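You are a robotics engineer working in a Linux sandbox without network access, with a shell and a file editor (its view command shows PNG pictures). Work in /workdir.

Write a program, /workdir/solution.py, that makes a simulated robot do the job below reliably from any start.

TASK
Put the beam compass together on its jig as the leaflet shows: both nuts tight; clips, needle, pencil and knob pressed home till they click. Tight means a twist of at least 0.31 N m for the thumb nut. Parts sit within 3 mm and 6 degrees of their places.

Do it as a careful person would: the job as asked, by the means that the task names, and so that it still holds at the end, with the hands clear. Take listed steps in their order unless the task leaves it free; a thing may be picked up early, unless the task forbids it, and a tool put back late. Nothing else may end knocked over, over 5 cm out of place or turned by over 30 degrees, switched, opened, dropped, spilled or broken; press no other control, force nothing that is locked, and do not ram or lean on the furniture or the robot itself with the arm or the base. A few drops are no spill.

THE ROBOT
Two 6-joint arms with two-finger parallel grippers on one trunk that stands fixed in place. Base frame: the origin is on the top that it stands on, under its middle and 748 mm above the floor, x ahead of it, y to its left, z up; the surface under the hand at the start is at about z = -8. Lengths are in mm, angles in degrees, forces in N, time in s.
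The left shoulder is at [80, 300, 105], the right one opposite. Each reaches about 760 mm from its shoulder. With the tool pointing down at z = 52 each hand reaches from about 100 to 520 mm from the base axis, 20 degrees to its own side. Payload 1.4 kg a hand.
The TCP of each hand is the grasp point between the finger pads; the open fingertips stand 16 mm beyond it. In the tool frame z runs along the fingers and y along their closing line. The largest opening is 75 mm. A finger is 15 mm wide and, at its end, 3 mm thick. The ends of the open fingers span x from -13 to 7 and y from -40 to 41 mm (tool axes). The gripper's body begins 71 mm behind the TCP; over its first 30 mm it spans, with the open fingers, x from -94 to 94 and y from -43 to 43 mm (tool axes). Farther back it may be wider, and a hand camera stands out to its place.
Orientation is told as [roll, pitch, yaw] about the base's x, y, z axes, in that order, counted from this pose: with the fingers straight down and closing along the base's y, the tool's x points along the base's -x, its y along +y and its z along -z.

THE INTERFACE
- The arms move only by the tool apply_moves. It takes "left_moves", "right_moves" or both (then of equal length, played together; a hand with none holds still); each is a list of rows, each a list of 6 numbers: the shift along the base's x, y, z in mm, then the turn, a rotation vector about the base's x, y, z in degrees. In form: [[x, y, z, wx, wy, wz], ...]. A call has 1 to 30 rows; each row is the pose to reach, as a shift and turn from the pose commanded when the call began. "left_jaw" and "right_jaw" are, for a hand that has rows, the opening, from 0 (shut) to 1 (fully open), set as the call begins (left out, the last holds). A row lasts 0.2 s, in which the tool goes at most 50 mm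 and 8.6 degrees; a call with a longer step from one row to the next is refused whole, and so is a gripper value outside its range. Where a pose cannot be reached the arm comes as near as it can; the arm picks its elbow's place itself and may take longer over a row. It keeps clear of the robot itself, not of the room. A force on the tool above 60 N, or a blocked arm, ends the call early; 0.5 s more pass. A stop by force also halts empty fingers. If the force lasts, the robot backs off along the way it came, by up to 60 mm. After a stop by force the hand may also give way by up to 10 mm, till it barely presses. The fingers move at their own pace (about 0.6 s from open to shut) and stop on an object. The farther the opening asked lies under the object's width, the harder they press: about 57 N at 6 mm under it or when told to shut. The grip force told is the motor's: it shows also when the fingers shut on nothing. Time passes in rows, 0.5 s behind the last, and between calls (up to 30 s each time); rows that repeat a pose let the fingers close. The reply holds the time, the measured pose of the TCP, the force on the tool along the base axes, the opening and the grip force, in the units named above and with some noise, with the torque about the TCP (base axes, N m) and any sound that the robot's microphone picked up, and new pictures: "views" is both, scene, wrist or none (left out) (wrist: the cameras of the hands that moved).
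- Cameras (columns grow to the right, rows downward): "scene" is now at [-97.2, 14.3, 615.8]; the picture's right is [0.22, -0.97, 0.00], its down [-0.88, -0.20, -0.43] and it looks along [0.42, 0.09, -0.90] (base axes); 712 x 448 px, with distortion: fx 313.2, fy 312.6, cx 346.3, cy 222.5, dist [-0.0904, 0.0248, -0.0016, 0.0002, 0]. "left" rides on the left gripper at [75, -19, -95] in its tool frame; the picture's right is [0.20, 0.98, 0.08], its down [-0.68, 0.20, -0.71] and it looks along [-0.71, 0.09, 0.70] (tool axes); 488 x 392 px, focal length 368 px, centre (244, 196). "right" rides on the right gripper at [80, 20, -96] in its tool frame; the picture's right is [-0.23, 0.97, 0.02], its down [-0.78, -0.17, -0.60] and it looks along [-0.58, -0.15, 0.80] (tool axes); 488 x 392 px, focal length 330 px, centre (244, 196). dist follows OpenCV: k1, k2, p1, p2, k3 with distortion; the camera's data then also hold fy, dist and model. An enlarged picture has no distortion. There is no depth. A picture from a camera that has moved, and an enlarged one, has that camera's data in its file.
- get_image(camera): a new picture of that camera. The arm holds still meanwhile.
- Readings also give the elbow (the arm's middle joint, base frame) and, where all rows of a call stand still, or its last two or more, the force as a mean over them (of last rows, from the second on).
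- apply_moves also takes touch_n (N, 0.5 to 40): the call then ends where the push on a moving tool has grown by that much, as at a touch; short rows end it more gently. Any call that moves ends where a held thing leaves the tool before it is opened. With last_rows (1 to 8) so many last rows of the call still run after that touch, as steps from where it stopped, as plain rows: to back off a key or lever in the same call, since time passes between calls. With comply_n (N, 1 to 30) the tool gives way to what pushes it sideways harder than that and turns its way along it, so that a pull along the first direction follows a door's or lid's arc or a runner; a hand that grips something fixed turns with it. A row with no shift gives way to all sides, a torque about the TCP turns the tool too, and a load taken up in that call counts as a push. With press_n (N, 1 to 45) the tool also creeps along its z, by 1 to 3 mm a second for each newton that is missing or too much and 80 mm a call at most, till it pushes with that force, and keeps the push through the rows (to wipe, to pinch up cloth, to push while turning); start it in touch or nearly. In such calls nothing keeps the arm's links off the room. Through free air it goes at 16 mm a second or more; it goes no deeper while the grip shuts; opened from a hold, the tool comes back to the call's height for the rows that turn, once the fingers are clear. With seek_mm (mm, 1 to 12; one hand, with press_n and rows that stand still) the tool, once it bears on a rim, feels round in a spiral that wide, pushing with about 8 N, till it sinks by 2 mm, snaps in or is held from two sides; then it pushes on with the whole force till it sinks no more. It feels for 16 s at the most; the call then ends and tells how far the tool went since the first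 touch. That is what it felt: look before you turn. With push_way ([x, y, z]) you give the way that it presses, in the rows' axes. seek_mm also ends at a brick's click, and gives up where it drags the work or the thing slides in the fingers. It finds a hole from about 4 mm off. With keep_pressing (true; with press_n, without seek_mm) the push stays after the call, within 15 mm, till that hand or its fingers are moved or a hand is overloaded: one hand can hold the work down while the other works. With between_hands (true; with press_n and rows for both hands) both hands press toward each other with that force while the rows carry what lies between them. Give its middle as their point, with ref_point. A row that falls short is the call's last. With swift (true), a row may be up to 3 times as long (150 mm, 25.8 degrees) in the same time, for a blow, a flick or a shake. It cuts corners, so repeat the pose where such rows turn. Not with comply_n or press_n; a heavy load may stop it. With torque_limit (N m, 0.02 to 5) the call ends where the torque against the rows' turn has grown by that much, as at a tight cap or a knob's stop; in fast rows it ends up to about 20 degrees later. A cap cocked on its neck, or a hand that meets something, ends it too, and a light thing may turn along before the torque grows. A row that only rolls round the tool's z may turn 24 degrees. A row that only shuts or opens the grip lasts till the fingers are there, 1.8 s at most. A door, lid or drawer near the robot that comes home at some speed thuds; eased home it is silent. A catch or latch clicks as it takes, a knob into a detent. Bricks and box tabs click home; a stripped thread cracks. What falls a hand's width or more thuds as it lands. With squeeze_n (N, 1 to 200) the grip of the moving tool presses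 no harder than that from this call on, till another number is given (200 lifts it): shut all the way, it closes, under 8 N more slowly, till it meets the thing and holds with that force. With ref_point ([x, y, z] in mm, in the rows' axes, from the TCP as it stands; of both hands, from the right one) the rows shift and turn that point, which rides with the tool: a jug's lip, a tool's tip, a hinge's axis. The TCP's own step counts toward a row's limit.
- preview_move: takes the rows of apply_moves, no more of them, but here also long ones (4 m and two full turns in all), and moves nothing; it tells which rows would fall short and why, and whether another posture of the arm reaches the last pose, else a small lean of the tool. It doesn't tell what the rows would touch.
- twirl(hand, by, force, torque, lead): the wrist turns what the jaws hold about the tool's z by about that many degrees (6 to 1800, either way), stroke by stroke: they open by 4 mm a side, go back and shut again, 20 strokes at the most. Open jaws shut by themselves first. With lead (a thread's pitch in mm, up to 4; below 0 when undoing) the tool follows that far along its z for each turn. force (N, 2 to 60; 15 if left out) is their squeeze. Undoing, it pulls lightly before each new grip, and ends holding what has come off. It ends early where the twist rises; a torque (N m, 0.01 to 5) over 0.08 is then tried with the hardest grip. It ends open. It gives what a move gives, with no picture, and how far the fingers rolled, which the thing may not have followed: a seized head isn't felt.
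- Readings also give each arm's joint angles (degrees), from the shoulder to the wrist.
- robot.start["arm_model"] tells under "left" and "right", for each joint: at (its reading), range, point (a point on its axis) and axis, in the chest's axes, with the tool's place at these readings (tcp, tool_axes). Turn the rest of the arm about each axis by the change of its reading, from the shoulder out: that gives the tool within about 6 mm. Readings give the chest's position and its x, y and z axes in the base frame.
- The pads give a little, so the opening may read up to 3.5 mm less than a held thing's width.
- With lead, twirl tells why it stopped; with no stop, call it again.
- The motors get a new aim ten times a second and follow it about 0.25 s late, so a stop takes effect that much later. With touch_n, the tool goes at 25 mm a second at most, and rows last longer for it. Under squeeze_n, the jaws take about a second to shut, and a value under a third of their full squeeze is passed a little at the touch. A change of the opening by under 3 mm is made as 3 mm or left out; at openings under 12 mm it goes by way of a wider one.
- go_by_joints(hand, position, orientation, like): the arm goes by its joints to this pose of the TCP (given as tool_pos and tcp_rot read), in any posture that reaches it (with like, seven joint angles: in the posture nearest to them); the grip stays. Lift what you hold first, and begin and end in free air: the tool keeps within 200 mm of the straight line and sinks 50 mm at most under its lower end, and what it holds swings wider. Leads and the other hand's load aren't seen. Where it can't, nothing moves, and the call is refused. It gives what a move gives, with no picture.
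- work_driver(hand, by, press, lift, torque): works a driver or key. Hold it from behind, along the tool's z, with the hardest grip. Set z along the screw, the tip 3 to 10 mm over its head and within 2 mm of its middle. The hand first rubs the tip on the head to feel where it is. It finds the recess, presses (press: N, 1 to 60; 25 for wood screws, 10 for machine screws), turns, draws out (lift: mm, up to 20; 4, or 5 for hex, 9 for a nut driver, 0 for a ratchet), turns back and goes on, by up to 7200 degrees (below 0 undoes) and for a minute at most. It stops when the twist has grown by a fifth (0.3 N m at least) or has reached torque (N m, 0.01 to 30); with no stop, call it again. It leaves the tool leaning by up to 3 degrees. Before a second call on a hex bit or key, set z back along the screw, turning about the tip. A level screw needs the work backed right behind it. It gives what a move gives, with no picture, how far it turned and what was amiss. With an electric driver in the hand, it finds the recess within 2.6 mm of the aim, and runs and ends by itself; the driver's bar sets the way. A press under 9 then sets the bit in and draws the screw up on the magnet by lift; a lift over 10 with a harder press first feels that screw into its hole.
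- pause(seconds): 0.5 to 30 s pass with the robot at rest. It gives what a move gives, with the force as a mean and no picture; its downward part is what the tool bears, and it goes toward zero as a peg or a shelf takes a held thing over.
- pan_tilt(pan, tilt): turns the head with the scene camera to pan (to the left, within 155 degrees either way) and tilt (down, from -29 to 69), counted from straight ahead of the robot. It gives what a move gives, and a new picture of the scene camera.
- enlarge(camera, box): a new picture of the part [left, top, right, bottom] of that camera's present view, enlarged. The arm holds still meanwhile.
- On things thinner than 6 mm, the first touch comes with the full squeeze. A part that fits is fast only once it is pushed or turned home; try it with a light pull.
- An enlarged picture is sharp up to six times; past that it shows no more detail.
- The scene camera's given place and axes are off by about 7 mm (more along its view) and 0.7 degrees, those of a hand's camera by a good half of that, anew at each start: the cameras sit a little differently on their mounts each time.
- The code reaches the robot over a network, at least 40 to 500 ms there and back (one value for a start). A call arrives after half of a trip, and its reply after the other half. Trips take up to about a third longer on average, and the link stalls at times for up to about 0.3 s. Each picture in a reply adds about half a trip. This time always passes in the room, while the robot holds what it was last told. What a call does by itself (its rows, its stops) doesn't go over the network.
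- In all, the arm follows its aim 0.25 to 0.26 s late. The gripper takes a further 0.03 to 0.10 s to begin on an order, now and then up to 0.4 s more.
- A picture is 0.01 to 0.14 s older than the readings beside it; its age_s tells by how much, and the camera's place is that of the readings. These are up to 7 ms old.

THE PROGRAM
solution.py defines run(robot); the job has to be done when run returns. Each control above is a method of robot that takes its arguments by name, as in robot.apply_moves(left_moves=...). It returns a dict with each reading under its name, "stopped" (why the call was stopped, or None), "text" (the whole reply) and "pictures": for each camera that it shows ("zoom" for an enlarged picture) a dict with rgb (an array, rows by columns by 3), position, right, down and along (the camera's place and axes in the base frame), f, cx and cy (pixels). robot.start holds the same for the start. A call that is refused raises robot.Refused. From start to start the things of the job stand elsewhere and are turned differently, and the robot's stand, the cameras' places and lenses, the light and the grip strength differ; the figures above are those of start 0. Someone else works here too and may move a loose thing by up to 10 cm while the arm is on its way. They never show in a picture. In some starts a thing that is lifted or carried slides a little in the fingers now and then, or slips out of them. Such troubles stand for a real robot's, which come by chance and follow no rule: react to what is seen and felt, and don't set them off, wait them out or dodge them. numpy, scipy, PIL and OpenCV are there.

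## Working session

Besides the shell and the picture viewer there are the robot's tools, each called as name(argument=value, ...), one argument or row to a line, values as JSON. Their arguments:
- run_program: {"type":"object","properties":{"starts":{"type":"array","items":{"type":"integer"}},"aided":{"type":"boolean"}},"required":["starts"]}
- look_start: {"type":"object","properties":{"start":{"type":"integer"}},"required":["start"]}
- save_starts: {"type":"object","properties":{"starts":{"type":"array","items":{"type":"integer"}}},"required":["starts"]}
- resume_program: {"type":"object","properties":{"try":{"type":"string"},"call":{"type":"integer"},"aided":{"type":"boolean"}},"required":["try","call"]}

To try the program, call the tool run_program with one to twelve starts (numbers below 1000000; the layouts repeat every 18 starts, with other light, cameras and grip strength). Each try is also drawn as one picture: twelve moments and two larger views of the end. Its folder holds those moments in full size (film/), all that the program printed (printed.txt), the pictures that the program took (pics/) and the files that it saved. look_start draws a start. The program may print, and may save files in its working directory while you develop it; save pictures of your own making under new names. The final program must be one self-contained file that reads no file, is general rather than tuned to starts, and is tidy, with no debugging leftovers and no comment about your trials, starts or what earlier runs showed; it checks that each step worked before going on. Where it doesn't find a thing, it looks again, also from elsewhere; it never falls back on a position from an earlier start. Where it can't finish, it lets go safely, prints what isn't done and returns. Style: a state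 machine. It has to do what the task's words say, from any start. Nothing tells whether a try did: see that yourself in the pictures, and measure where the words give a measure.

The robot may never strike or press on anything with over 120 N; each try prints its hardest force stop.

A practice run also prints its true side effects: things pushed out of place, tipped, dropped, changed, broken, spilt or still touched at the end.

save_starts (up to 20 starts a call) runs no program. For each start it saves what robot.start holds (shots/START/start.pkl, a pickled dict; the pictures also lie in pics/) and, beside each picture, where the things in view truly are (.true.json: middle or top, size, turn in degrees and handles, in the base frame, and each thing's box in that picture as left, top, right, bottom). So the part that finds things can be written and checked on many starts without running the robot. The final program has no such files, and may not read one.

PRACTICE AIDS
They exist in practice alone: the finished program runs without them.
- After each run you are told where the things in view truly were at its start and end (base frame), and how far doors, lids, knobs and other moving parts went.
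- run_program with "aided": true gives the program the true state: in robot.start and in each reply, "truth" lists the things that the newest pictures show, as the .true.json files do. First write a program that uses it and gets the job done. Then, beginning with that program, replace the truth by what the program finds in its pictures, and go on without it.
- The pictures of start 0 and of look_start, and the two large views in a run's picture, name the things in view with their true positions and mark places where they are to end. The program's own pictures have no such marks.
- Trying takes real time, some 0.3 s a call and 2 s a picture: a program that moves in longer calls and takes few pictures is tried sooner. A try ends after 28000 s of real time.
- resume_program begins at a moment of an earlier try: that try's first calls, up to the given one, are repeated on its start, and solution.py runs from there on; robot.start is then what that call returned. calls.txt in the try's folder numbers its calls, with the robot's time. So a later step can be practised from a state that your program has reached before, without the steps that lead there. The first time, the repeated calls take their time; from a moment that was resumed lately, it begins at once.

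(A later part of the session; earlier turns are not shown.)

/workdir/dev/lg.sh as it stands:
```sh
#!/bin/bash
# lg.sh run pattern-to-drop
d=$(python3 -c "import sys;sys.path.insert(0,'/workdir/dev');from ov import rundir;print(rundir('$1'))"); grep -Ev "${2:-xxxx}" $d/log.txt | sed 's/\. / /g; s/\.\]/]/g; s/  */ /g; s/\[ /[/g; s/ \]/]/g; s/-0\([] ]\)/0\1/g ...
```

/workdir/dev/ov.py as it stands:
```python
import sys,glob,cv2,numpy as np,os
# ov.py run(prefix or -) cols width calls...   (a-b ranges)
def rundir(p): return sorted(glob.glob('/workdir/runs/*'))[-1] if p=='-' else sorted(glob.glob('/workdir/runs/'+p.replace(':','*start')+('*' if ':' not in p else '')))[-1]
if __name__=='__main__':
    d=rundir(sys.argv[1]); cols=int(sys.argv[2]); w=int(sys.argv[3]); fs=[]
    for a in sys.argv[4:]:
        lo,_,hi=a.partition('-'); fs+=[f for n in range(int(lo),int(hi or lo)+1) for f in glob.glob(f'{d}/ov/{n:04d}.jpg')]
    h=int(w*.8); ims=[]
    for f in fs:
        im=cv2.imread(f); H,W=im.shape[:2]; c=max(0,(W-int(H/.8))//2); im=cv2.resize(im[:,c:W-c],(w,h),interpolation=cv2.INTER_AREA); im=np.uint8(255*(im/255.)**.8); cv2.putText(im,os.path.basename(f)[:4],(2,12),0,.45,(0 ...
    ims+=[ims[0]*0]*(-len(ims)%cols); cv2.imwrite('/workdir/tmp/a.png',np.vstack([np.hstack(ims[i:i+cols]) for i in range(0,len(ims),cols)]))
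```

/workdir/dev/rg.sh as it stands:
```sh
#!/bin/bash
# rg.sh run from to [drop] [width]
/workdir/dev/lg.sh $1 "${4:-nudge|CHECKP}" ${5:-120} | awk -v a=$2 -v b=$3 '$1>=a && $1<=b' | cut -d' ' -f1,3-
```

```bash
cd /workdir && dev/lg.sh 035:11 'see|nudge|photo|miss|CHECKP|push|exam|dip| wind' 130 | sed -n '1,400p' | awk '$1>=600' | cut -d' ' -f1,3- | head -90
```

```text
609 CALL apply_moves {'swift': False, 'squeeze_n': 20, 'torque_limit': 0.2} stopped in row 10 (left hand): the torque grew b
627 CALL apply_moves {'swift': False, 'squeeze_n': 20, 'torque_limit': 0.2} stopped in row 5 (left hand): the torque grew by
637 VERIFY nut 2 [-0.1 -0.1 -0.3 -0.7 -0.2 0]
646 PLAN clip 1 right set_down cost 23.4 open 41 lean 8/8 cpu 7.1
648 PLAN clip 1 right set_down cost 24.9 open 41 lean 8/7 cpu 5.9
654 TROUBLE take the clip 1 is not where it should be
671 PLAN clip 1 right set_down cost 23.5 open 41 lean 8/7 cpu 5.7
673 PLAN clip 1 right set_down cost 24.4 open 41 lean 8/7 cpu 4.3
685 PLAN clip 1 right set_down cost 22.8 open 0 lean 7/8 cpu 3.2
702 PLAN clip 1 right set_down cost 24.2 open 37 lean 39/37 cpu 4.5
704 PLAN clip 1 right set_down cost 23.4 open 37 lean 39/37 cpu 3.2
716 PLAN clip 1 right set_down cost 19.7 open 0 lean 38/37 cpu 2.3
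737 PLAN clip 1 left insert cost 1.7 open 37 lean 9/8 cpu 1.2
739 PLAN clip 1 left insert cost 3.4 open 25 lean 6/23 cpu 0.1
757 PLAN clip 1 left insert cost 2.8 open 0 lean 8/32 cpu 0.0
769 aim 3 0.7
771 INSERT clip 1 [-0.3 -0.6 3 -3.1 0 -0.8]
777 PLACE clip 1 [-0.2 0.2 -0.2 0.3 0.1 0]
779 VERIFY clip 1 [0.5 0 1.2 -1 -0.2 -0.2]
791 PLAN clip 1 right insert cost 1.4 open 26 lean 22/0 cpu 0.6
795 TROUBLE press the clip 1 is not where it should be
811 PLAN clip 1 left insert cost 4.7 open 37 lean 20/0 cpu 1.5
813 PLAN clip 1 left insert cost 3.2 open 37 lean 20/0 cpu 0.1
825 PLAN clip 1 left insert cost 1.5 open 0 lean 20/1 cpu 0.0
836 aim 3 0.8
838 INSERT clip 1 [-0.1 -0.3 4.5 -2.7 0.3 0.4]
842 PLACE clip 1 [-0.3 -0.2 1.7 -0.1 -0.5 0.1]
844 VERIFY clip 1 [-0.7 -0.2 1.2 -0.2 1.1 0.7]
862 PLAN clip 1 right insert cost 1.4 open 26 lean 24/0 cpu 0.7
881 CALL apply_moves {'swift': False} heard: snap
887 PLAN clip 1 left insert cost 2.8 open 37 lean 22/0 cpu 0.5
889 VERIFY clip 1 [-0.4 -0.1 -0.2 -0.4 0.6 0.4]
899 PLAN clip 2 left set_down cost 38.7 open 25 lean 45/45 cpu 7.1
901 PLAN clip 2 left set_down cost 40.5 open 25 lean 45/45 cpu 5.1
915 PLAN clip 2 left set_down cost 29.6 open 0 lean 45/45 cpu 2.9
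931 aim 6 1.8
950 PLAN clip 2 left set_down cost 28.0 open 37 lean 28/30 cpu 4.3
952 PLAN clip 2 left set_down cost 28.6 open 37 lean 28/30 cpu 3.3
972 aim 6 5.7
972 TROUBLE take the left hand does not get into place
985 PLAN clip 2 left set_down cost 28.1 open 37 lean 29/30 cpu 3.5
987 PLAN clip 2 left set_down cost 28.0 open 37 lean 29/30 cpu 2.3
1009 aim 6 5.7
1009 TROUBLE take the left hand does not get into place
1022 PLAN clip 2 left set_down cost 31.9 open 41 lean 5/7 cpu 3.5
1024 PLAN clip 2 left set_down cost 32.6 open 41 lean 5/7 cpu 2.3
1046 PLAN clip 2 left set_down cost 31.2 open 0 lean 5/5 cpu 1.3
1067 PLAN clip 2 right insert cost 15.0 open 37 lean 27/60 cpu 1.4
1069 PLAN clip 2 right insert cost 12.1 open 37 lean 34/52 cpu 0.1
1089 PLAN clip 2 right insert cost 9.9 open 0 lean 35/55 cpu 0.0
1105 aim 5 0.7
1107 INSERT clip 2 [0.1 -0.4 1.9 -2.2 -2.4 0.7]
1113 PLACE clip 2 [-1.6 0.3 1.6 0.6 0.1 0.2]
1115 VERIFY clip 2 [0.4 -0.3 1.6 0.7 -0.3 -0.3]
1125 PLAN clip 2 left insert cost 1.5 open 26 lean 23/0 cpu 0.4
1142 CALL apply_moves {'swift': False} heard: snap
1148 PLAN clip 2 right insert cost 1.2 open 37 lean 22/0 cpu 0.6
1150 VERIFY clip 2 [0.5 0 0.1 0.7 -1.6 -0.2]
1159 PLAN needle left insert cost 3.5 open 33 lean 30/30 cpu 0.6
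1161 PLAN needle left insert cost 3.5 open 33 lean 30/30 cpu 0.3
1177 PLAN needle left insert cost 2.1 open 0 lean 30/30 cpu 0.1
1188 aim 3 0.7
1190 INSERT needle [-1.1 -0.4 46.9 -2.5 1.5 0]
1194 PLACE needle [0 0.1 4.7 0.4 0 0]
1196 VERIFY needle [-0.3 0.3 2.2 1.6 0.3 0]
1206 PLAN needle right insert cost 4.2 open 26 lean 38/0 cpu 0.4
1230 CALL apply_moves {'swift': False} heard: snap
1236 PLAN needle left insert cost 3.2 open 33 lean 30/0 cpu 0.7
1238 VERIFY needle [0.1 0.2 1.5 0.1 -0.1 0]
1247 PLAN pencil left insert cost 8.7 open 33 lean 37/38 cpu 0.4
1249 PLAN pencil left insert cost 8.7 open 33 lean 37/38 cpu 0.2
1267 PLAN pencil left insert cost 4.5 open 0 lean 37/39 cpu 0.1
1278 aim 3 0.6
1280 INSERT pencil [0 0.5 47.7 -1.1 1.5 0]
1284 PLACE pencil [0.1 -1.3 3.1 0.1 -0.2 0]
1286 VERIFY pencil [-0.1 -0.4 1.5 -0.1 -0.1 0]
1295 PLAN pencil left insert cost 6.6 open 26 lean 38/0 cpu 0.5
1325 CALL apply_moves {'swift': False} heard: snap
1331 PLAN pencil right insert cost 2.0 open 33 lean 23/0 cpu 0.9
1333 VERIFY pencil [-0.1 0.1 0.6 0 0.1 0]
1346 PLAN knob right insert cost 14.6 open 45 lean 34/60 cpu 5.2
1351 PLAN knob right insert cost 13.4 open 45 lean 33/52 cpu 3.9
1363 PLAN knob right insert cost 7.1 open 0 lean 33/57 cpu 0.1
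1375 aim 3 0.5
1377 INSERT knob [-0.4 0.5 4.5 -0.6 -0.8 0]
1381 PLACE knob [-0.8 0.4 2 -0.2 -0.2 0]
1383 VERIFY knob [-0.2 0.3 2.2 0.2 0.3 0]
1397 PLAN knob right insert cost 5.9 open 26 lean 23/0 cpu 0.6
1412 CALL apply_moves {'swift': False} heard: snap
1418 PLAN knob left insert cost 1.9 open 45 lean 30/0 cpu 0.5
```

```bash
cd /workdir && dev/rg.sh 035:11 916 975 'nudge|CHECKP|exam' 140 | head -70; python3 dev/ov.py 035:11 4 400 930 934 951 957 961 963 966 972
```

```text
918 see left clip 2 True [0.84 e0.86 c0.96 sh0.57 su1] d 0.6mm 0.4deg
919 see left head board True [0.96 e0.98 c1.00 sh0.42 su6] d 2.0mm 0.7deg
921 see left head board True [0.99 e0.99 c1.00 sh0.34 su0] d 0.2mm 0.1deg
921 miss [-2.74 2.46 2.95 0.03 0.03 0.19] F [-0.4 1.6 7.8]
923 see left head board True [0.99 e0.99 c1.00 sh0.34 su0] d 0.2mm 0.1deg
923 miss [-3.08 2.75 3.07 -0.52 -0.17 -0.03] F [-1.6 0.5 6.5]
925 see left head board True [0.98 e0.98 c1.00 sh0.34 su1] d 0.8mm 0.3deg
925 miss [-2.48 3.02 3.27 -0.39 -0.15 0.32] F [-1.1 -0.7 8.1]
927 see left head board True [0.99 e0.99 c1.00 sh0.35 su1] d 1.1mm 0.1deg
927 miss [-4.13 2.43 3.35 0.06 -0.85 0.26] F [-1.7 1.4 10.3]
929 see left head board True [0.98 e0.99 c1.00 sh0.35 su0] d 0.6mm 0.2deg
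929 miss [-4.5 3.29 3.52 -0.58 -1 0.18] F [-3.1 1.5 8.4]
931 see left head board True [0.99 e0.99 c1.00 sh0.35 su0] d 0.3mm 0.1deg
931 miss [-4.51 3.3 3.23 -0.12 -0.94 0.38] F [-2.8 2.5 9.4]
931 aim 6 1.8
932 dip 11.7 -2.3 [-4.5 -2 17.5]
935 see left clip 2 False [0.15 e0.26 c0.67 sh1.00 su25] [0.20 e0.26 c0.69 sh0.99 su10] d 0.0mm 0.0deg
936 see scene jig True [0.80 e0.85 c0.87 sh0.66 su0] d 0.0mm 0.0deg
937 see scene clip 2 False [0.13 e0.22 c0.60 sh1.00 su19] [0.16 e0.24 c0.69 sh1.00 su18] d 0.0mm 0.0deg
944 see scene clip 2 True [0.80 e0.80 c0.99 sh0.78 su0] d 0.3mm 0.1deg
949 see left jig True [0.90 e0.91 c1.00 sh0.05 su2] d 0.8mm 0.2deg
949 see left head board True [0.86 e0.98 c1.00 sh0.46 su39] d 9.8mm 1.0deg
950 see left clip 2 True [0.82 e0.82 c1.00 sh0.80 su0] d 0.0mm 0.0deg
950 PLAN clip 2 left set_down cost 28.0 open 37 lean 28/30 cpu 4.3
952 PLAN clip 2 left set_down cost 28.6 open 37 lean 28/30 cpu 3.3
955 see left jig True [0.90 e0.91 c1.00 sh0.03 su2] d 0.8mm 0.1deg
955 see left head board True [0.98 e0.98 c1.00 sh0.48 su1] d 1.5mm 0.1deg
956 see left clip 2 True [0.78 e0.79 c1.00 sh0.82 su2] d 0.2mm 0.2deg
958 see left clip 2 True [0.79 e0.79 c1.00 sh0.87 su1] d 0.7mm 0.3deg
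958 miss [-3.7 -1.71 -4.83 0.5 -0.71 0.04] F [-0.1 -0.9 -0.3]
960 see left clip 2 True [0.82 e0.82 c1.00 sh0.82 su0] d 0.1mm 0.1deg
960 miss [0.75 -0.05 0.52 -0.37 0.49 0.35] F [2.3 -2 2]
962 see left clip 2 True [0.65 e0.72 c0.98 sh0.99 su21] [0.80 e0.81 c1.00 sh0.83 su2] d 4.3mm 0.4deg
962 miss [-0.53 0.01 6.17 -0.26 0.3 -0.72] F [-1.8 -0.6 6]
964 see left clip 2 True [0.53 e0.66 c0.96 sh0.89 su40] [0.81 e0.83 c0.99 sh0.83 su4] d 6.4mm 0.1deg
964 miss [-0.51 0.03 6.1 0.33 1.3 -0.65] F [-1.6 -0.5 6.2]
966 see left clip 2 True [0.55 e0.70 c0.96 sh0.85 su49] [0.80 e0.81 c0.99 sh0.82 su4] d 6.5mm 0.4deg
966 miss [-0.3 0.01 6.22 -0.01 2.38 -0.25] F [-3.8 -0.5 4.9]
968 see left clip 2 True [0.44 e0.64 c0.97 sh1.00 su64] [0.78 e0.80 c0.98 sh0.83 su7] d 8.3mm 0.4deg
968 miss [-0.2 0.27 6.05 -0.2 1.11 -0.41] F [-1.7 -1.1 6.8]
970 see left clip 2 True [0.42 e0.61 c0.97 sh1.00 su61] [0.79 e0.81 c0.99 sh0.82 su7] d 8.3mm 0.5deg
970 miss [-0.03 0.3 6.28 -0.6 2.09 -0.13] F [-3.7 0 4.2]
972 see left clip 2 True [0.27 e0.31 c0.74 sh0.82 su4] [0.78 e0.82 c0.98 sh0.83 su12] d 10.8mm 0.4deg
972 miss [-0.01 0.41 5.73 0.44 1.96 -0.46] F [-0.2 -0.3 5.7]
972 aim 6 5.7
972 TROUBLE take the left hand does not get into place
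```

```bash
cd /workdir && cat src/c_parts.py
```

```text
# --------------------------------------------------------------------------- the kit, in mm at its nominal size

UPRIGHT = (0, 0, 0)


def with_mirror(axis, *solids):
    return [*solids, *(solid.mirrored(axis) for solid in solids)]


def slab(xs, ys, zs, paint):
    """A board with eased upper edges."""
    return Solid([rectangle(xs, ys, zs[0]), rectangle(xs, ys, zs[1] - 0.85),
                  rectangle(xs - 0.85, (ys[0] + 0.85, ys[1] - 0.85), zs[1])], paint, rounded=True)


def jig_shape():
    solids = [slab(149.8, (-69.7, 39.5), (6.2, 21.8), "walnut")]
    solids += with_mirror(X, Solid([rectangle((130.7, 143.1), 9.9, 21.8), rectangle((130.7, 143.1), 9.9, 84),
                                    rectangle((135, 143.1), 9.9, 88)], "pine"))
    for x, paint in ((-75, "blue"), (75, "orange")):
        rim = (56.2, 63.2)
        solids += [box((x - 17.9, x + 17.9), 17.9, (21.8, 56.2), "pine"),
                   box((x - 17.9, x - 12.42), 12.42, rim, paint), box((x + 12.42, x + 17.9), 12.42, rim, paint),
                   *with_mirror(Y, box((x - 17.9, x + 17.9), (12.42, 17.9), rim, paint))]
    return Shape(solids, spacing=1.2)


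def head_shape(paint):
    def prong_ring(radius, z):
        angles = np.linspace(math.asin(3.28 / radius), math.pi - math.asin(3.28 / radius), 9)
        return np.c_[radius * np.cos(angles), radius * np.sin(angles), np.full(9, z)]

    prong = Solid([prong_ring(8.9, 21.5), prong_ring(8.9, 52.8), prong_ring(7.85, 55)], paint)
    return Shape([box(12, 12, (0, 21.5), paint), *with_mirror(Y, prong), box(5.9, (-25, -12), (9.4, 21.5), paint),
                  turned([(8.92, 3.2), (8.92, 21.5)], paint, (0, -30.1))],
                 [(circle(4.7, 21.5, (0, -30.1)), Z)], spacing=1)


def beam_shape():
    return Shape([box(130, 3, (0, 11.75), "steel"), box(104.5, 3, (11.75, 16), "steel"),
                  *with_mirror(X, box((119.45, 130), 3, (11.75, 16), "steel"))], spacing=0.8, most_per_edge=160)


def pad_shape():
    return Shape([box(9.16, 2.95, (0, 8), "brass"), *with_mirror(X, box((9.16, 16), 7.05, (0, 8), "brass"))],
                 spacing=0.7)


def nut_shape():
    return Shape([turned([(16, 0), (16, 14)], "black", sides=32)],
                 [(circle(9.33, 14, sides=32), Z), (circle(9.33, 0, sides=32), -Z)], spacing=0.8)


def clip_shape():
    leg = Solid([rectangle(7, (4.46, 8), 0), rectangle(7, (3.26, 8), 1.2), rectangle(7, (3.26, 8), 10.2)], "red")
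    return Shape([box(6.8, 7.8, (10.2, 20), "red"), *with_mirror(Y, leg)], spacing=0.7)


def needle_shape():
    return Shape([turned([(0.2, 0), (3.4, 16), (3.4, 52.8)], "mirror"), turned([(6, 52.8), (6, 96.7)], "steel"),
                  turned([(3.35, 96.7), (3.35, 108.6)], "steel")], spacing=1)


def pencil_shape():
    return Shape([turned([(0.2, 0), (3.34, 18.8), (3.34, 52.8)], "purple"), turned([(6, 52.8), (6, 95.7)], "brass"),
                  turned([(3.35, 95.7), (3.35, 119)], "purple")], spacing=1)


def knob_shape():
    return Shape([turned([(9, 0), (9, 12.9)], "brown"),
                  turned([(8.8, 12.9), (12, 16.1), (12, 24.2), (10, 27.8), (0.5, 29.5)], "brown", rounded=True)],
                 [(circle(4.7, 0), -Z)], spacing=0.8)


def beam_board_shape():
    cradle = [box((37.6, 61.6), (84.5, 95.1), (8, 17.3), "pine"), box((37.6, 46.1), (84.5, 95.1), (17.3, 26), "pine"),
              box((53.1, 61.6), (84.5, 95.1), (17.3, 26), "pine")]
    holders = [turned([(10.8, 8), (10.8, 64)], "pine", (x, -117.1)) for x in (-47.3, 3.2)]
    return Shape([slab(75, (-142.5, 142.5), (1, 8), "pine"), *holders, *with_mirror(Y, *cradle)], spacing=1.5)


@dataclass(eq=False)
class Kind:
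    """What is known of a sort of thing.

    rests: (turn, span) for each way in which it can lie, the span being the yaw after which it looks the same.
    grips: (point, closing axis, width, reach): the fingertips end so far beyond the point that they pinch.
    twins: turns about its middle that leave it looking the same; a round thing also may spin about its z.
    stands: the turns in which it may be set down.
    crown: the piece that still shows when it stands in a holder.
    flat: its grips are on flat faces. stubby: it is about as long as wide, so that the jaws may close on it askew.
    """
    shape: Shape
    rests: list
    grips: list = field(default_factory=list)
    twins: list = field(default_factory=list)
    stands: tuple = (UPRIGHT,)
    crown: Shape = None
    round: bool = False
    flat: bool = False
    stubby: bool = False
    scaled: bool = True

    def leanings(self):
        """The rests, and each of them propped up on one side."""
        tilt, rests = min(18, 450 / self.shape.radius), list(self.rests)
        for turn, span in self.rests:
            axes = {1: [X], 180: [X, Y], 360: [X, Y, -X, -Y]}[span] if self.grips else []
            rests += [(rotation_vector(rotation(axis * tilt) @ rotation(turn)), 360) for axis in axes]
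        return rests

    def resting(self, turn, yaw, spot, size):
        """The pose in which the thing, so turned, has its middle over the spot and its lowest point at that height."""
        axes = rotation(Z * yaw) @ rotation(turn)
        offset = axes @ self.shape.middle * (1, 1, 0) + Z * (self.shape.corners @ axes[2]).min()
        return frame(np.asarray(spot) - offset * size, axes)


def twins_of(kind, scale):
    middle = frame(kind.shape.middle * scale)
    turns = [frame(turn=Z * spin) @ frame(turn=turn)
             for turn in (UPRIGHT, *kind.twins) for spin in (range(0, 360, 15) if kind.round else (0,))]
    return np.array([middle @ turn @ inverse(middle) for turn in turns])


def nearest_twin(kind, pose, reference, scale):
    """Of the poses that look the same as this one, the one that is turned most like the reference."""
    middle, twins = frame(kind.shape.middle * scale), []
    for turn in (UPRIGHT, *kind.twins):
        twin = pose @ middle @ frame(turn=turn) @ inverse(middle)
        seen = twin[:3, :3].T @ reference[:3, :3]
        spin = math.degrees(math.atan2(seen[1, 0] - seen[0, 1], seen[0, 0] + seen[1, 1]))
        twins.append(twin @ frame(turn=Z * spin * kind.round))
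    return max(twins, key=lambda twin: np.sum(twin[:3, :3] * reference[:3, :3]))


def head_kind(paint):
    grips = [((0, 0, 42), rotation(Z * yaw) @ Y, 17.8, 12) for yaw in range(-60, 61, 15)]
    grips += [((0, 0, 42), X, 16.6, 12), ((0, 0, 15), X, 24, 6)]
    rests = [(UPRIGHT, 360), ((0, 90, 0), 360), ((0, -90, 0), 360), ((-92, 0, 0), 360), ((140, 0, 0), 360)]
    return Kind(head_shape(paint), rests, grips)


def pin_kind(shape):
    return Kind(shape, [(UPRIGHT, 1), ((90, 0, 0), 360)], [((0, 0, 80), Y, 12, 10)], stands=((90, 0, 0),),
                crown=Shape(shape.solids[1:], spacing=1), round=True)


JIG = Kind(jig_shape(), [(UPRIGHT, 360)])
BEAM_BOARD = Kind(beam_board_shape(), [(UPRIGHT, 360)])
HEAD_BOARD = Kind(Shape([slab(75, (-110, 110), (1, 8), "pine")]), [(UPRIGHT, 180)])
LEAFLET = Kind(Shape([box(210, 148.5, (-3, 0), "paper")], spacing=5), [((60, 0, 0), 360)], scaled=False)
NEEDLE_HEAD, PENCIL_HEAD = head_kind("blue"), head_kind("orange")
BEAM = Kind(beam_shape(), [(UPRIGHT, 180), ((90, 0, 0), 360)],
            [((x, 0, 9), Y, 6, 6.5) for x in range(-54, 55, 18)] + [((x, 0, 8), Z, 16, 2) for x in (-35, 35)],
            [(0, 0, 180)], flat=True)
PAD = Kind(pad_shape(), [(UPRIGHT, 180), ((90, 0, 0), 180)], [((0, 0, 4.5), X, 32, 3.5)],
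           [(0, 0, 180), (0, 180, 0), (180, 0, 0)], flat=True)
NUT = Kind(nut_shape(), [(UPRIGHT, 1), ((30, 0, 0), 360), ((90, 0, 0), 180)], [((0, 0, 8), Y, 32, 5.5)],
           [(180, 0, 0)], round=True)
CLIP = Kind(clip_shape(), [((0, 90, 0), 360), ((90, 0, 0), 360), (UPRIGHT, 180), ((180, 0, 0), 180)],
            [((0, 0, 13), Y, 16, 4), ((0, 0, 14), X, 14, 3), ((0, 0, 10), Z, 20, 3)], [(0, 0, 180)],
            (UPRIGHT, (0, 90, 0)), flat=True, stubby=True)
NEEDLE, PENCIL = pin_kind(needle_shape()), pin_kind(pencil_shape())
KNOB = Kind(knob_shape(), [((84, 0, 0), 360), (UPRIGHT, 1), ((180, 0, 0), 1)], [((0, 0, 20), Y, 24, 7)],
            stands=(UPRIGHT, (84, 0, 0)), round=True, stubby=True)


# --------------------------------------------------------------------------- the robot's own body

FINGER_SECTIONS = (((-84, 6.3), (4.6, 28.6), -71), ((-54.75, 6.2), (2.57, 18.9), -39.5),
                   ((-29.5, 5.9), (0.61, 7.53), -11.55), ((-6.15, 5.84), (-0.2, 2.98), 14.5),
                   ((-4.6, 5), (0.5, 2.2), 15.8))
FINGERTIP, WIDEST_OPENING = 16.0, 75.0


def finger_solids(opening, side):
    rings = [(np.array(rectangle(*section)) + Y * opening / 2) * (1, side, 1) for section in FINGER_SECTIONS]
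    return [Solid(pair, "black", rounded=True) for pair in zip(rings, rings[1:])]


FINGERS = {side: Shape(finger_solids(0, side), spacing=20) for side in (-1, 1)}
CAMERA_BODY = Shape([box(17, 17, (-30, -1), "black")], spacing=20)
ARM_BODY = {
    1: Shape([box(40, 40, (-30, 300), "paper")], spacing=50),
    2: Shape([box((-30, 275), 38, (15, 95), "paper")], spacing=50),
    3: Shape([box((-35, 70), 35, (-105, 30), "black")], spacing=50),
    6: Shape([box((-94, 14), 43, (-101, -71), "black"), turned([(33, -185), (33, -101)], "black", (-44, 0))],
             spacing=50),
}
ARM_PROBES = {2: np.array([(x, 0, 60, 48) for x in (60, 120, 180, 245)]), 3: np.array([(20, 0, -65, 58)])}
MAST = Shape([turned([(55, -20), (55, 20)], "black", (20, 0)), box((-60, 48), 28, (0, 130), "black"),
              box((-220, 5), 28, (130, 700), "black")], spacing=100)
PEDESTAL = Shape([turned([(48, -125), (48, 43)], "black"), box(38, 102, (-125, -93), "black")], spacing=100)
```

View /workdir/tmp/a.png

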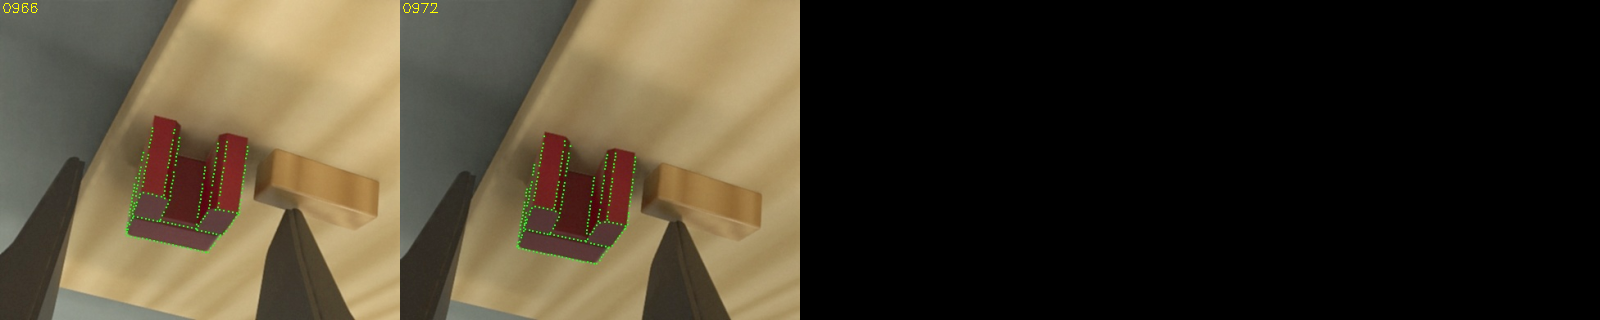

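```bash
cd /workdir && dev/lg.sh 035:13 'see|nudge|photo|miss|CHECKP|push|exam|dip| wind| aim|torque grew' 110 | cut -d' ' -f1,3- | grep -v 'PLAN\|PLACE\|INSERT'; dev/lg.sh 035:13 'xxx' 140 | tail -75 | head -62 | cut -d' ' -f1,3- | grep -v 'jig'
```

```text
42 SURVEY 0.977 jig[325 68 35] leaflet[575 92 118] beam board[306 -210 20] needle head[262 296 16] pencil 
127 VERIFY needle head [0.1 0.3 0.1 0.6 0.2 0]
183 VERIFY pencil head [0.4 0.1 -0.5 -0.3 -0.3 -0.1]
239 VERIFY beam [-0.6 0.8 0 1.7 0 0]
281 VERIFY pad 1 [0.6 -0.2 0.4 0.2 0.8 -0.3]
322 VERIFY pad 2 [-1.1 -0.4 0.4 0 0.1 0.1]
483 VERIFY nut 1 [-0.2 -0.1 -0.1 -0.9 0.7 0]
601 VERIFY nut 2 [0 0 -0.1 0.3 0.6 0]
689 VERIFY clip 1 [0 -0.2 1.2 0.1 -0.1 0]
720 CALL apply_moves {'swift': False} heard: snap
728 VERIFY clip 1 [-0.4 -0.2 0.2 0.4 1.5 -0.1]
784 VERIFY clip 2 [0.2 -0.2 2.8 0.2 0.6 -0.1]
800 TROUBLE press the clip 2 is not where it should be
854 VERIFY clip 2 [0.1 0 1.1 0.3 -1.4 -1.1]
887 CALL apply_moves {'swift': False} heard: snap
895 VERIFY clip 2 [0.5 -0.1 -0.2 0.5 -1.3 -0.8]
939 VERIFY needle [-1.7 2.2 2.7 0.1 0.1 0]
970 CALL apply_moves {'swift': False} heard: snap
978 VERIFY needle [-0.2 -0.1 -0.2 0.9 0.1 0]
1028 VERIFY pencil [0.2 -0.5 1.3 -0.2 -0.1 0]
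1070 CALL apply_moves {'swift': False} heard: snap
1078 VERIFY pencil [-0.3 0.4 0.1 0.3 0.1 0]
1125 VERIFY knob [0.5 0.2 2.5 0.5 0.1 0]
1167 CALL apply_moves {'swift': False} heard: snap
1175 VERIFY knob [-0.3 -10.4 -4.1 10.7 -0.3 0]
1204 FINAL needle head [-0.5 0.4 0.4 0.4 0.6 -0.2]
1204 FINAL pencil head [0.1 0.1 0.3 0.2 0.8 0]
1204 FINAL beam [-0.6 0.6 0.3 1 0.1 0]
1204 FINAL pad 1 [-0.1 0.4 0.1 0.3 0.8 0.2]
1204 FINAL pad 2 [-1.2 0.7 0.1 0.3 -0.3 -1.1]
1204 FINAL nut 1 [-0.3 -7.7 1 10.3 -0.3 0]
1204 FINAL nut 2 [-0.9 -7.6 0.9 9.9 -0.4 0]
1204 FINAL clip 1 [0.1 -2.1 -0.1 7.9 -0.5 -0.5]
1204 FINAL clip 2 [-1.6 -2.1 -1.6 8.6 -1.9 -0.9]
1204 FINAL needle [-0.3 0.1 -0.7 0.4 1 0]
1204 FINAL pencil [-0.3 0.6 0 0.2 0.1 0]
1204 FINAL knob [-1.9 -10.3 -3.8 10.9 0.2 0]
1204 END cpu 129
1181 see left needle head None [0.38 e0.52 c0.83 sh0.18 su36] [0.45 e0.48 c0.90 sh0.20 su5] d 0.0mm 0.0deg
1181 see left pad 1 None d 0.0mm 0.0deg
1182 see left pencil head None [0.16 e0.21 c0.94 sh0.27 su15] [0.31 e0.40 c0.93 sh0.27 su25] d 0.0mm 0.0deg
1182 see left pad 2 None [0.25 e0.45 c0.75 sh0.22 su51] [0.48 e0.55 c0.77 sh0.22 su6] d 0.0mm 0.0deg
1183 see left needle head None [0.36 e0.51 c0.80 sh0.18 su36] [0.47 e0.52 c0.87 sh0.21 su8] d 0.0mm 0.0deg
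1183 see left nut 1 None [0.08 e0.33 c0.79 sh0.24 su73] [0.67 e0.84 c0.98 sh0.29 su53] d 0.0mm 0.0deg
1184 see left pencil head None [0.18 e0.21 c0.95 sh0.23 su9] [0.32 e0.35 c0.91 sh0.24 su6] d 0.0mm 0.0deg
1184 see left nut 2 True [0.09 e0.12 c0.83 sh0.77 su9] [0.62 e0.81 c0.90 sh0.70 su53] d 8.0mm 8.9deg
1185 see left beam None [0.36 e0.43 c0.70 sh0.10 su6] [0.33 e0.45 c0.72 sh0.10 su23] d 0.0mm 0.0deg
1185 see left clip 1 True [0.62 e0.83 c1.00 sh0.46 su71] [0.88 e0.96 c1.00 sh0.45 su26] d 2.0mm 7.1deg
1186 see left beam None [0.15 e0.25 c0.17 sh0.08 su6] [0.17 e0.25 c0.25 sh0.09 su1] d 0.0mm 0.0deg
1186 see left clip 2 False [0.06 e0.17 c0.52 sh0.54 su25] [0.23 e0.40 c0.51 sh0.57 su33] d 0.0mm 0.0deg
1187 see left needle head False [0.28 e0.33 c0.67 sh0.40 su3] [0.46 e0.56 c0.65 sh0.43 su7] d 0.0mm 0.0deg
1187 see left needle False [0.34 e0.42 c0.68 sh0.34 su7] [0.42 e0.53 c0.71 sh0.36 su15] d 0.0mm 0.0deg
1188 see left pencil head False [0.22 e0.33 c1.00 sh0.42 su36] [0.45 e0.52 c1.00 sh0.42 su22] d 0.0mm 0.0deg
1188 see left pencil False [0.05 e0.11 c0.36 sh0.81 su12] [0.10 e0.22 c0.58 sh0.81 su27] d 0.0mm 0.0deg
1189 see left needle True [0.59 e0.81 c0.47 sh0.15 su17] [0.73 e0.93 c0.54 sh0.15 su9] d 0.4mm 1.0deg
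1189 see left knob True [0.88 e0.89 c1.00 sh1.00 su2] d 0.2mm 0.5deg
1192 see right needle head False [0.19 e0.27 c0.85 sh0.39 su21] [0.33 e0.41 c0.88 sh0.40 su18] d 0.0mm 0.0deg
1193 see right pencil head False [0.32 e0.39 c0.99 sh0.40 su24] [0.44 e0.49 c0.99 sh0.37 su17] d 0.0mm 0.0deg
1194 see right needle head False [0.30 e0.44 c0.87 sh0.39 su40] [0.48 e0.52 c0.90 sh0.40 su8] d 0.0mm 0.0deg
1194 see right pencil head False [0.36 e0.44 c0.98 sh0.40 su24] [0.47 e0.52 c0.98 sh0.38 su17] d 0.0mm 0.0deg
1194 see right beam False [0.17 e0.29 c0.72 sh0.32 su30] [0.45 e0.54 c0.69 sh0.29 su7] d 0.0mm 0.0deg
1195 see right needle head None [0.14 e0.21 c0.86 sh0.26 su19] [0.28 e0.35 c0.86 sh0.26 su18] d 0.0mm 0.0deg
1195 see right pad 1 None [0.15 e0.19 c1.00 sh0.14 su10] [0.37 e0.51 c0.53 sh0.41 su16] d 0.0mm 0.0deg
1196 see right pencil head None [0.24 e0.30 c0.99 sh0.19 su18] [0.44 e0.47 c1.00 sh0.19 su10] d 0.0mm 0.0deg
1196 see right pad 2 None [0.26 e0.40 c0.89 sh0.18 su42] [0.71 e0.80 c0.97 sh0.17 su27] d 0.0mm 0.0deg
1197 see right needle head None [0.10 e0.15 c0.80 sh0.21 su13] [0.30 e0.36 c0.86 sh0.21 su14] d 0.0mm 0.0deg
1197 see right nut 1 True [0.10 e0.12 c0.73 sh0.90 su2] [0.61 e0.83 c0.99 sh0.80 su72] d 8.2mm 10.6deg
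1198 see right pencil head None [0.20 e0.23 c1.00 sh0.18 su11] [0.43 e0.47 c1.00 sh0.19 su10] d 0.0mm 0.0deg
1198 see right nut 2 True [0.75 e0.80 c0.88 sh0.78 su4] d 0.2mm 0.8deg
1199 see right beam None [0.30 e0.43 c0.74 sh0.14 su27] [0.29 e0.38 c0.70 sh0.12 su15] d 0.0mm 0.0deg
1199 see right clip 1 None d 0.0mm 0.0deg
1200 see right beam None [0.18 e0.34 c0.50 sh0.13 su31] [0.26 e0.34 c0.47 sh0.15 su3] d 0.0mm 0.0deg
1200 see right clip 2 True [0.17 e0.38 c0.81 sh0.79 su61] [0.59 e0.72 c0.98 sh0.79 su42] d 3.7mm 8.5deg
1201 see right needle head False [0.19 e0.27 c0.86 sh0.39 su22] [0.40 e0.45 c0.90 sh0.42 su11] d 0.0mm 0.0deg
1201 see right needle False [0.19 e0.22 c0.74 sh0.64 su2] [0.24 e0.28 c0.79 sh0.64 su4] d 0.0mm 0.0deg
1202 see right pencil head False [0.33 e0.42 c0.98 sh0.40 su27] [0.42 e0.45 c0.98 sh0.39 su9] d 0.0mm 0.0deg
1202 see right pencil False [0.05 e0.07 c0.38 sh0.75 su0] [0.11 e0.18 c0.60 sh0.89 su14] d 0.0mm 0.0deg
1203 see right needle False [0.20 e0.25 c0.61 sh0.44 su2] [0.21 e0.25 c0.73 sh0.50 su2] d 0.0mm 0.0deg
1203 see right knob True [0.80 e0.84 c0.93 sh0.56 su4] d 0.6mm 0.8deg
```

```bash
cd /workdir && ls runs/035_start13 runs/035_start13/film; cat runs/035_start13/printed.txt | tail -5
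```

```text
runs/035_start13:
calls.txt
ck
film
film.png
lags.txt
log.txt
ov
pics
printed.txt
solution.py

runs/035_start13/film:
00_0s.png
01_35s.png
02_95s.png
03_170s.png
04_278s.png
05_429s.png
06_660s.png
07_815s.png
08_1009s.png
09_1254s.png
10_1545s.png
11_1873s.png
PRESS: the clip 2 is not where it should be
Not done: nut 1, nut 2, clip 1, clip 2, knob
```

```bash
cd /workdir && dev/rg.sh 035:13 1126 1176 'nudge|CHECKP|exam|see|miss' 140 | head -70; python3 dev/ov.py 035:13 4 400 1174 1175 1180 1194
```

```text
1146 PLAN knob right insert cost 10.6 open 26 lean 30/0 cpu 0.7
1160 push r [3 4 -13] F [-2 -2 12] [-0.3 0.2 0] d [-0.4 -0.1 -1.6 -0.3 0.1 0] False
1161 push l [0 0 -6] F [0 0 4] [-0.1 0 0] d [-0.1 0.6 -0.7 0.2 0.1 0] False
1162 push r [4 4 -14] F [-4 -3 14] [-0.4 0.2 0] d [0.3 -0.1 -0.5 -0.1 -0.1 0] False
1163 push l [0 0 -9] F [-1 0 8] [-0.1 -0.1 0] d [0 0.6 -0.7 0.2 0.1 0] False
1164 push r [5 4 -16] F [-4 -3 15] [-0.2 0.1 0] d [0 0 -0.5 -0.1 0 0] False
1165 push l [0 0 -12] F [2 0 11] [0 0 0] d [-0.3 0.4 -0.7 0.1 0.1 0] False
1166 push r [6 4 -17] F [-5 -5 16] [-0.2 0.1 0] d [0.3 -0.1 -0.1 0 -0.1 0] False
1167 CALL apply_moves {'swift': False} heard: snap
1167 push l [0 0 -15] F [1 -2 15] [-0.1 -0.1 0] d [-0.5 0.2 -1.4 0.1 0.3 0] True
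1168 push l [0 0 0] F [-2 1 3] [0.1 0 0] d [0.7 -1.4 1.6 -0.5 -0.3 -0.1] True
1169 push r [0 0 0] F [-2 -2 3] [-0.2 0 0] d [-0.2 0.9 2.1 0.4 0 0.1] True
1173 PLAN knob left insert cost 3.2 open 44 lean 30/0 cpu 0.7
1175 VERIFY knob [-0.3 -10.4 -4.1 10.7 -0.3 0]
```

View /workdir/tmp/a.png

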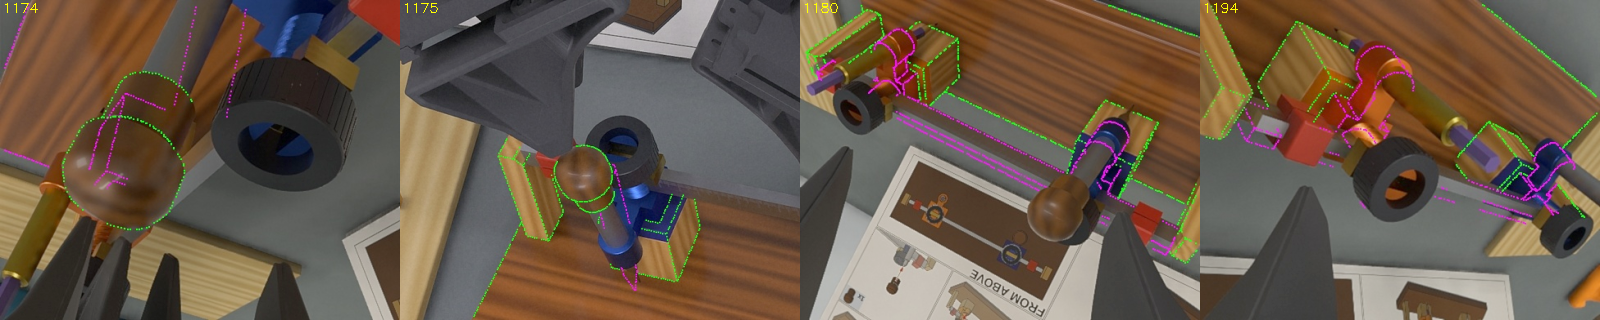

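```bash
cd /workdir && for s in 12 14 15; do echo == $s; dev/lg.sh 035:$s 'see|nudge|photo|miss|CHECKP|push|exam|dip| wind|torque grew' 110 | cut -d' ' -f1,3- | grep -v 'PLACE\|INSERT\|VERIFY' | awk '/TROUBLE/{f=1} {a[NR]=$0} f&&!p{for(i=NR-4;i<NR;i++)print a[i];p=1} f{print}' | sed 's/ cpu.*//' | awk '!(/PLAN/ && prev==$3$4$5$6) {print} {prev=$3$4$5$6}'; done
```

```text
== 12
384 PLAN nut 1 left insert cost 1.0 open 0 lean 8/9
393 aim 2 0.6
486 PLAN nut 2 left set_down cost 14.3 open 50 lean 31/30
494 TROUBLE take the nut 2 is not where it should be
513 PLAN nut 2 left insert cost 1.8 open 50 lean 6/8
533 aim 6 3.6
533 TROUBLE take the left hand does not get into place
546 PLAN nut 2 left insert cost 2.9 open 50 lean 7/8
578 aim 4 0.4
583 TROUBLE screw the nut 2 is not where it should be
597 PLAN nut 2 right insert cost 2.3 open 50 lean 6/7
600 PLAN nut 2 left insert cost 2.2 open 50 lean 8/8
670 TROUBLE screw the nut 2 is not where it should be
684 PLAN nut 2 right insert cost 2.0 open 50 lean 7/7
687 PLAN nut 2 left insert cost 1.9 open 50 lean 8/8
703 TROUBLE screw the nut 2 is not where it should be
717 PLAN nut 2 right insert cost 2.0 open 50 lean 6/7
720 PLAN nut 2 left insert cost 1.9 open 50 lean 8/8
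744 TROUBLE screw the nut 2 is not where it should be
758 PLAN nut 2 right insert cost 1.9 open 50 lean 6/7
761 PLAN nut 2 left insert cost 1.9 open 50 lean 8/8
806 PLAN clip 1 right set_down cost 18.5 open 35 lean 31/45
838 aim 6 1.6
857 TROUBLE approach the clip 1 is not where it was
878 PLAN clip 1 left insert cost 8.4 open 35 lean 18/23
904 aim 6 1.4
908 PLAN clip 1 left insert cost 1.1 open 0 lean 17/21
919 aim 3 0.7
945 PLAN clip 1 right insert cost 1.9 open 26 lean 30/0
968 CALL apply_moves {'swift': False} heard: snap
974 PLAN clip 1 left insert cost 1.8 open 35 lean 22/0
985 PLAN clip 2 right set_down cost 24.3 open 39 lean 4/0
985 TROUBLE plan no hand can bring the clip 2 to its place
1093 TROUBLE locate the clip 2 was not found
1093 Traceback (most recent call last):
 "solution.py", line 2677, in g
 "solution.py", line 2450, in locate
<run_path>.Trouble: clip 2 was not found

During of the above exception, another exception occurred:

Traceback recent call last):
 "solution.py", line 2660, in run
 "solution.py", line 2715, in main
 "solution.py", line 2349, in run
 "solution.py", line 2680, in g
RuntimeError: many

1093 END
== 14
681 PLAN clip 1 right set_down cost 20.2 open 0 lean 7/7
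700 PLAN clip 1 left insert cost 13.6 open 35 lean 42/45
726 aim 6 3.5
726 TROUBLE take the left hand does not get into place
740 PLAN clip 1 left insert cost 13.0 open 35 lean 45/45
766 aim 6 3.9
766 TROUBLE take the left hand does not get into place
783 PLAN clip 1 left insert cost 21.0 open 35 lean 39/52
815 aim 2 0.8
833 PLAN clip 1 right insert cost 1.9 open 26 lean 30/0
864 CALL apply_moves {'swift': False} heard: snap
870 PLAN clip 1 left insert cost 1.5 open 35 lean 23/0
884 PLAN clip 2 right insert cost 19.4 open 35 lean 46/45
884 TROUBLE plan no hand can bring the clip 2 to its place
982 TROUBLE locate the clip 2 was not found
998 PLAN clip 2 right insert cost 19.4 open 35 lean 90/45
1000 preview left hand would fall short: row 8 (row 8: the arm would meet the other arm; short by 28.0 m
1001 preview left hand would fall short: row 8 (row 8: the arm would meet the other arm; short by 28.0 m
1001 TROUBLE plan no hand can bring the clip 2 to its place
1106 preview right hand would fall short: row 8 (row 8: the arm would meet the robot's body; short by 56
1107 preview right hand would fall short: row 8 (row 8: the arm would meet the robot's body; short by 56
1114 PLAN clip 2 right set_down cost 28.0 open 33 lean 44/45
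1116 preview left hand would fall short: row 8 (row 8: the arm would meet the other arm; short by 29.0 m
1117 preview left hand would fall short: row 8 (row 8: the arm would meet the other arm; short by 29.0 m
1117 TROUBLE plan no hand can bring the clip 2 to its place
1226 preview right hand would fall short: row 7, 8 (row 7: the arm would meet the robot's body; short by
1227 preview right hand would fall short: row 7, 8 (row 7: the arm would meet the robot's body; short by
1228 preview right hand would fall short: row 8 (row 8: the arm would meet the robot's body; short by 30
1229 preview right hand would fall short: row 8 (row 8: the arm would meet the robot's body; short by 30
1235 PLAN clip 2 right set_down cost 44.5 open 39 lean 53/46
1235 TROUBLE plan no hand can bring the clip 2 to its place
1346 preview right hand would fall short: row 7, 8 (row 7: the arm would meet the robot's body; short by
1347 preview right hand would fall short: row 7, 8 (row 7: the arm would meet the robot's body; short by
1348 preview right hand would fall short: row 8 (row 8: the arm would meet the robot's body; short by 33
1349 preview right hand would fall short: row 8 (row 8: the arm would meet the robot's body; short by 33
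1350 preview right hand would fall short: row 8 (row 8: the arm would meet the robot's body; short by 62
1351 preview right hand would fall short: row 8 (row 8: the arm would meet the robot's body; short by 62
1352 preview right hand would fall short: row 8 (row 8: the arm would meet the robot's body; short by 45
1353 preview right hand would fall short: row 8 (row 8: the arm would meet the robot's body; short by 45
1360 PLAN clip 2 right set_down cost 48.5 open 39 lean 49/46
1360 TROUBLE plan no hand can bring the clip 2 to its place
1474 TROUBLE locate the clip 2 was not found
1474 Traceback (most recent call last):
 "solution.py", line 2677, in g
 "solution.py", line 2450, in locate
<run_path>.Trouble: clip 2 was not found

During of the above exception, another exception occurred:

Traceback recent call last):
 "solution.py", line 2660, in run
 "solution.py", line 2715, in main
 "solution.py", line 2349, in run
 "solution.py", line 2680, in g
RuntimeError: many

1474 END
== 15
824 PLAN clip 2 right set_down cost 19.1 open 0 lean 1/0
841 PLAN clip 2 right insert cost 15.0 open 37 lean 45/45
861 aim 6 17.8
861 TROUBLE take the right hand does not get into place
876 PLAN clip 2 right insert cost 17.9 open 37 lean 40/52
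898 aim 6 2.6
898 TROUBLE take the right hand does not get into place
913 PLAN clip 2 right insert cost 20.2 open 37 lean 89/45
915 PLAN clip 2 right set_down cost 38.6 open 35 lean 35/53
921 TROUBLE take the clip 2 is not where it should be
1055 TROUBLE locate the clip 2 was not found
1187 TROUBLE locate the clip 2 was not found
1321 TROUBLE locate the clip 2 was not found
1465 TROUBLE approach the clip 2 is not where it was
1601 TROUBLE locate the clip 2 was not found
1724 TROUBLE locate the clip 2 was not found
1724 Traceback (most recent call last):
 "solution.py", line 2677, in g
 "solution.py", line 2450, in locate
<run_path>.Trouble: clip 2 was not found

During of the above exception, another exception occurred:

Traceback recent call last):
 "solution.py", line 2660, in run
 "solution.py", line 2715, in main
 "solution.py", line 2349, in run
 "solution.py", line 2680, in g
RuntimeError: many

1724 END
```

```bash
cd /workdir && dev/rg.sh 035:14 700 727 'nudge|CHECKP|exam|jig' 110; dev/rg.sh 035:15 841 862 'nudge|CHECKP|exam|jig' 110; python3 dev/ov.py 035:14 4 400 701 716 720 726; cp tmp/a.png tmp/b.png;  python3 dev/ov.py 035:15 4 400 840 851 855 861; python3 -c "
import cv2,numpy as np
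cv2.imwrite('tmp/a.png',np.vstack([cv2.imread('tmp/b.png'),cv2.imread('tmp/a.png')]))"
```

```text
700 see left clip 1 True [0.82 e0.83 c0.97 sh0.84 su0] d 1.5mm 0.3deg
700 PLAN clip 1 left insert cost 13.6 open 35 lean 42/45 cpu 1.1
702 PLAN clip 1 left insert cost 12.0 open 35 lean 42/45 cpu 0.1
705 see left beam board True [0.76 e0.77 c1.00 sh0.39 su4] d 3.2mm 0.1deg
706 see left clip 1 True [0.60 e0.76 c0.87 sh1.00 su41] [0.81 e0.83 c0.96 sh0.75 su1] d 3.0mm 1.1deg
708 see left clip 1 True [0.71 e0.77 c0.85 sh0.79 su6] d 1.1mm 2.0deg
708 miss [3.24 0.2 -3.77 -0.14 2.59 -0.23] F [2 -1.4 1.5]
710 see left clip 1 True [0.61 e0.70 c0.73 sh1.00 su4] [0.64 e0.72 c0.73 sh1.00 su1] d 0.5mm 0.6deg
710 miss [-0.17 -0.04 -0.55 0.32 1.53 0.01] F [-3.9 2.7 0]
712 see left clip 1 True [0.62 e0.69 c0.74 sh1.00 su1] [0.65 e0.72 c0.75 sh1.00 su0] d 0.5mm 0.3deg
712 miss [2.74 -0.23 -0.07 0.63 0.75 0.47] F [1.9 -1 0.2]
714 see left clip 1 True [0.64 e0.72 c0.74 sh1.00 su3] [0.66 e0.74 c0.73 sh0.99 su0] d 0.8mm 0.1deg
714 miss [0.92 -0.61 0.61 0.73 0.24 0.09] F [-1.9 0.5 1]
716 see left clip 1 True [0.56 e0.66 c0.62 sh1.00 su1] [0.55 e0.66 c0.61 sh1.00 su0] d 0.6mm 0.1deg
716 miss [-2.02 3.13 4.47 -0.48 -0.41 -0.33] F [2.4 -1.9 3.9]
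718 see left clip 1 True [0.55 e0.66 c0.62 sh1.00 su1] [0.55 e0.65 c0.62 sh1.00 su0] d 0.3mm 0.0deg
718 miss [-1.64 3.12 3.97 -0.52 -0.15 -0.32] F [-2.3 1.4 3.2]
720 see left clip 1 True [0.52 e0.65 c0.62 sh1.00 su11] [0.77 e0.81 c0.87 sh0.77 su1] d 2.8mm 0.6deg
720 miss [-3.86 3.17 5.88 -0.69 -1.95 -0.25] F [0.1 3 4]
722 see left clip 1 True [0.71 e0.79 c0.84 sh0.78 su8] d 2.3mm 0.3deg
722 miss [-2.43 3.22 4.07 -0.93 -0.56 -0.44] F [2.3 0.2 3.8]
724 see left clip 1 True [0.74 e0.79 c0.88 sh0.76 su6] d 1.9mm 0.2deg
724 miss [-3.43 3.58 5.38 -1.04 -1.64 -0.3] F [2.5 0 4.1]
726 see left clip 1 True [0.76 e0.81 c0.88 sh0.77 su6] d 2.2mm 0.2deg
726 miss [-1.97 3.62 3.53 -1.28 -0.35 -0.42] F [0.2 0.3 2.7]
726 aim 6 3.5
726 TROUBLE take the left hand does not get into place
841 see right clip 2 True [0.85 e0.85 c0.99 sh1.00 su0] d 0.1mm 0.0deg
841 PLAN clip 2 right insert cost 15.0 open 37 lean 45/45 cpu 1.1
843 PLAN clip 2 right insert cost 12.6 open 37 lean 45/45 cpu 0.1
846 see right beam board True [0.76 e0.76 c0.99 sh0.32 su1] d 0.4mm 0.2deg
846 see right knob True [0.88 e0.88 c1.00 sh0.50 su1] d 0.8mm 0.4deg
847 see right clip 2 True [0.83 e0.84 c0.98 sh1.00 su1] d 0.4mm 0.2deg
849 see right clip 2 True [0.80 e0.81 c0.98 sh1.00 su1] d 0.4mm 0.2deg
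849 miss [0.02 -1.56 0.26 0.1 0.18 -0.15] F [0.8 -0.5 0.5]
851 see right clip 2 True [0.30 e0.38 c0.67 sh0.79 su10] [0.76 e0.80 c0.96 sh1.00 su9] d 9.3mm 0.5deg
851 miss [-2.09 -4.7 16.39 0.54 -0.32 -1.62] F [-2.6 -4 14.3]
853 see right clip 2 True [0.30 e0.39 c0.71 sh0.74 su16] [0.74 e0.79 c0.98 sh0.77 su14] d 11.2mm 0.5deg
853 miss [-3.94 -5.05 18.44 0.67 -1.69 -1.31] F [-3.7 -3.3 16.7]
855 see right clip 2 True [0.16 e0.34 c0.72 sh0.74 su46] [0.71 e0.77 c0.98 sh0.76 su19] d 13.3mm 1.3deg
855 miss [-4.25 -5.32 18.49 0.36 -1.75 -1.47] F [-2.7 -2.8 15.7]
857 see right clip 2 True [0.36 e0.42 c0.73 sh0.75 su4] [0.73 e0.77 c0.98 sh0.76 su10] d 9.8mm 0.5deg
857 miss [-4.02 -6.75 18.51 0.73 -1.4 -1.83] F [-6.6 -4.4 17]
859 see right clip 2 True [0.24 e0.38 c0.72 sh0.75 su33] [0.72 e0.77 c0.97 sh0.76 su12] d 10.6mm 0.8deg
859 miss [-3.87 -6.25 17.58 0.7 -1.36 -1.83] F [-2.4 -6.7 20.1]
861 see right clip 2 True [0.29 e0.37 c0.72 sh0.74 su15] [0.76 e0.79 c0.99 sh0.76 su11] d 9.9mm 0.8deg
861 miss [-3.98 -7.37 17.76 1.09 -0.67 -1.56] F [-3.1 -7.2 17.4]
861 aim 6 17.8
861 TROUBLE take the right hand does not get into place
```

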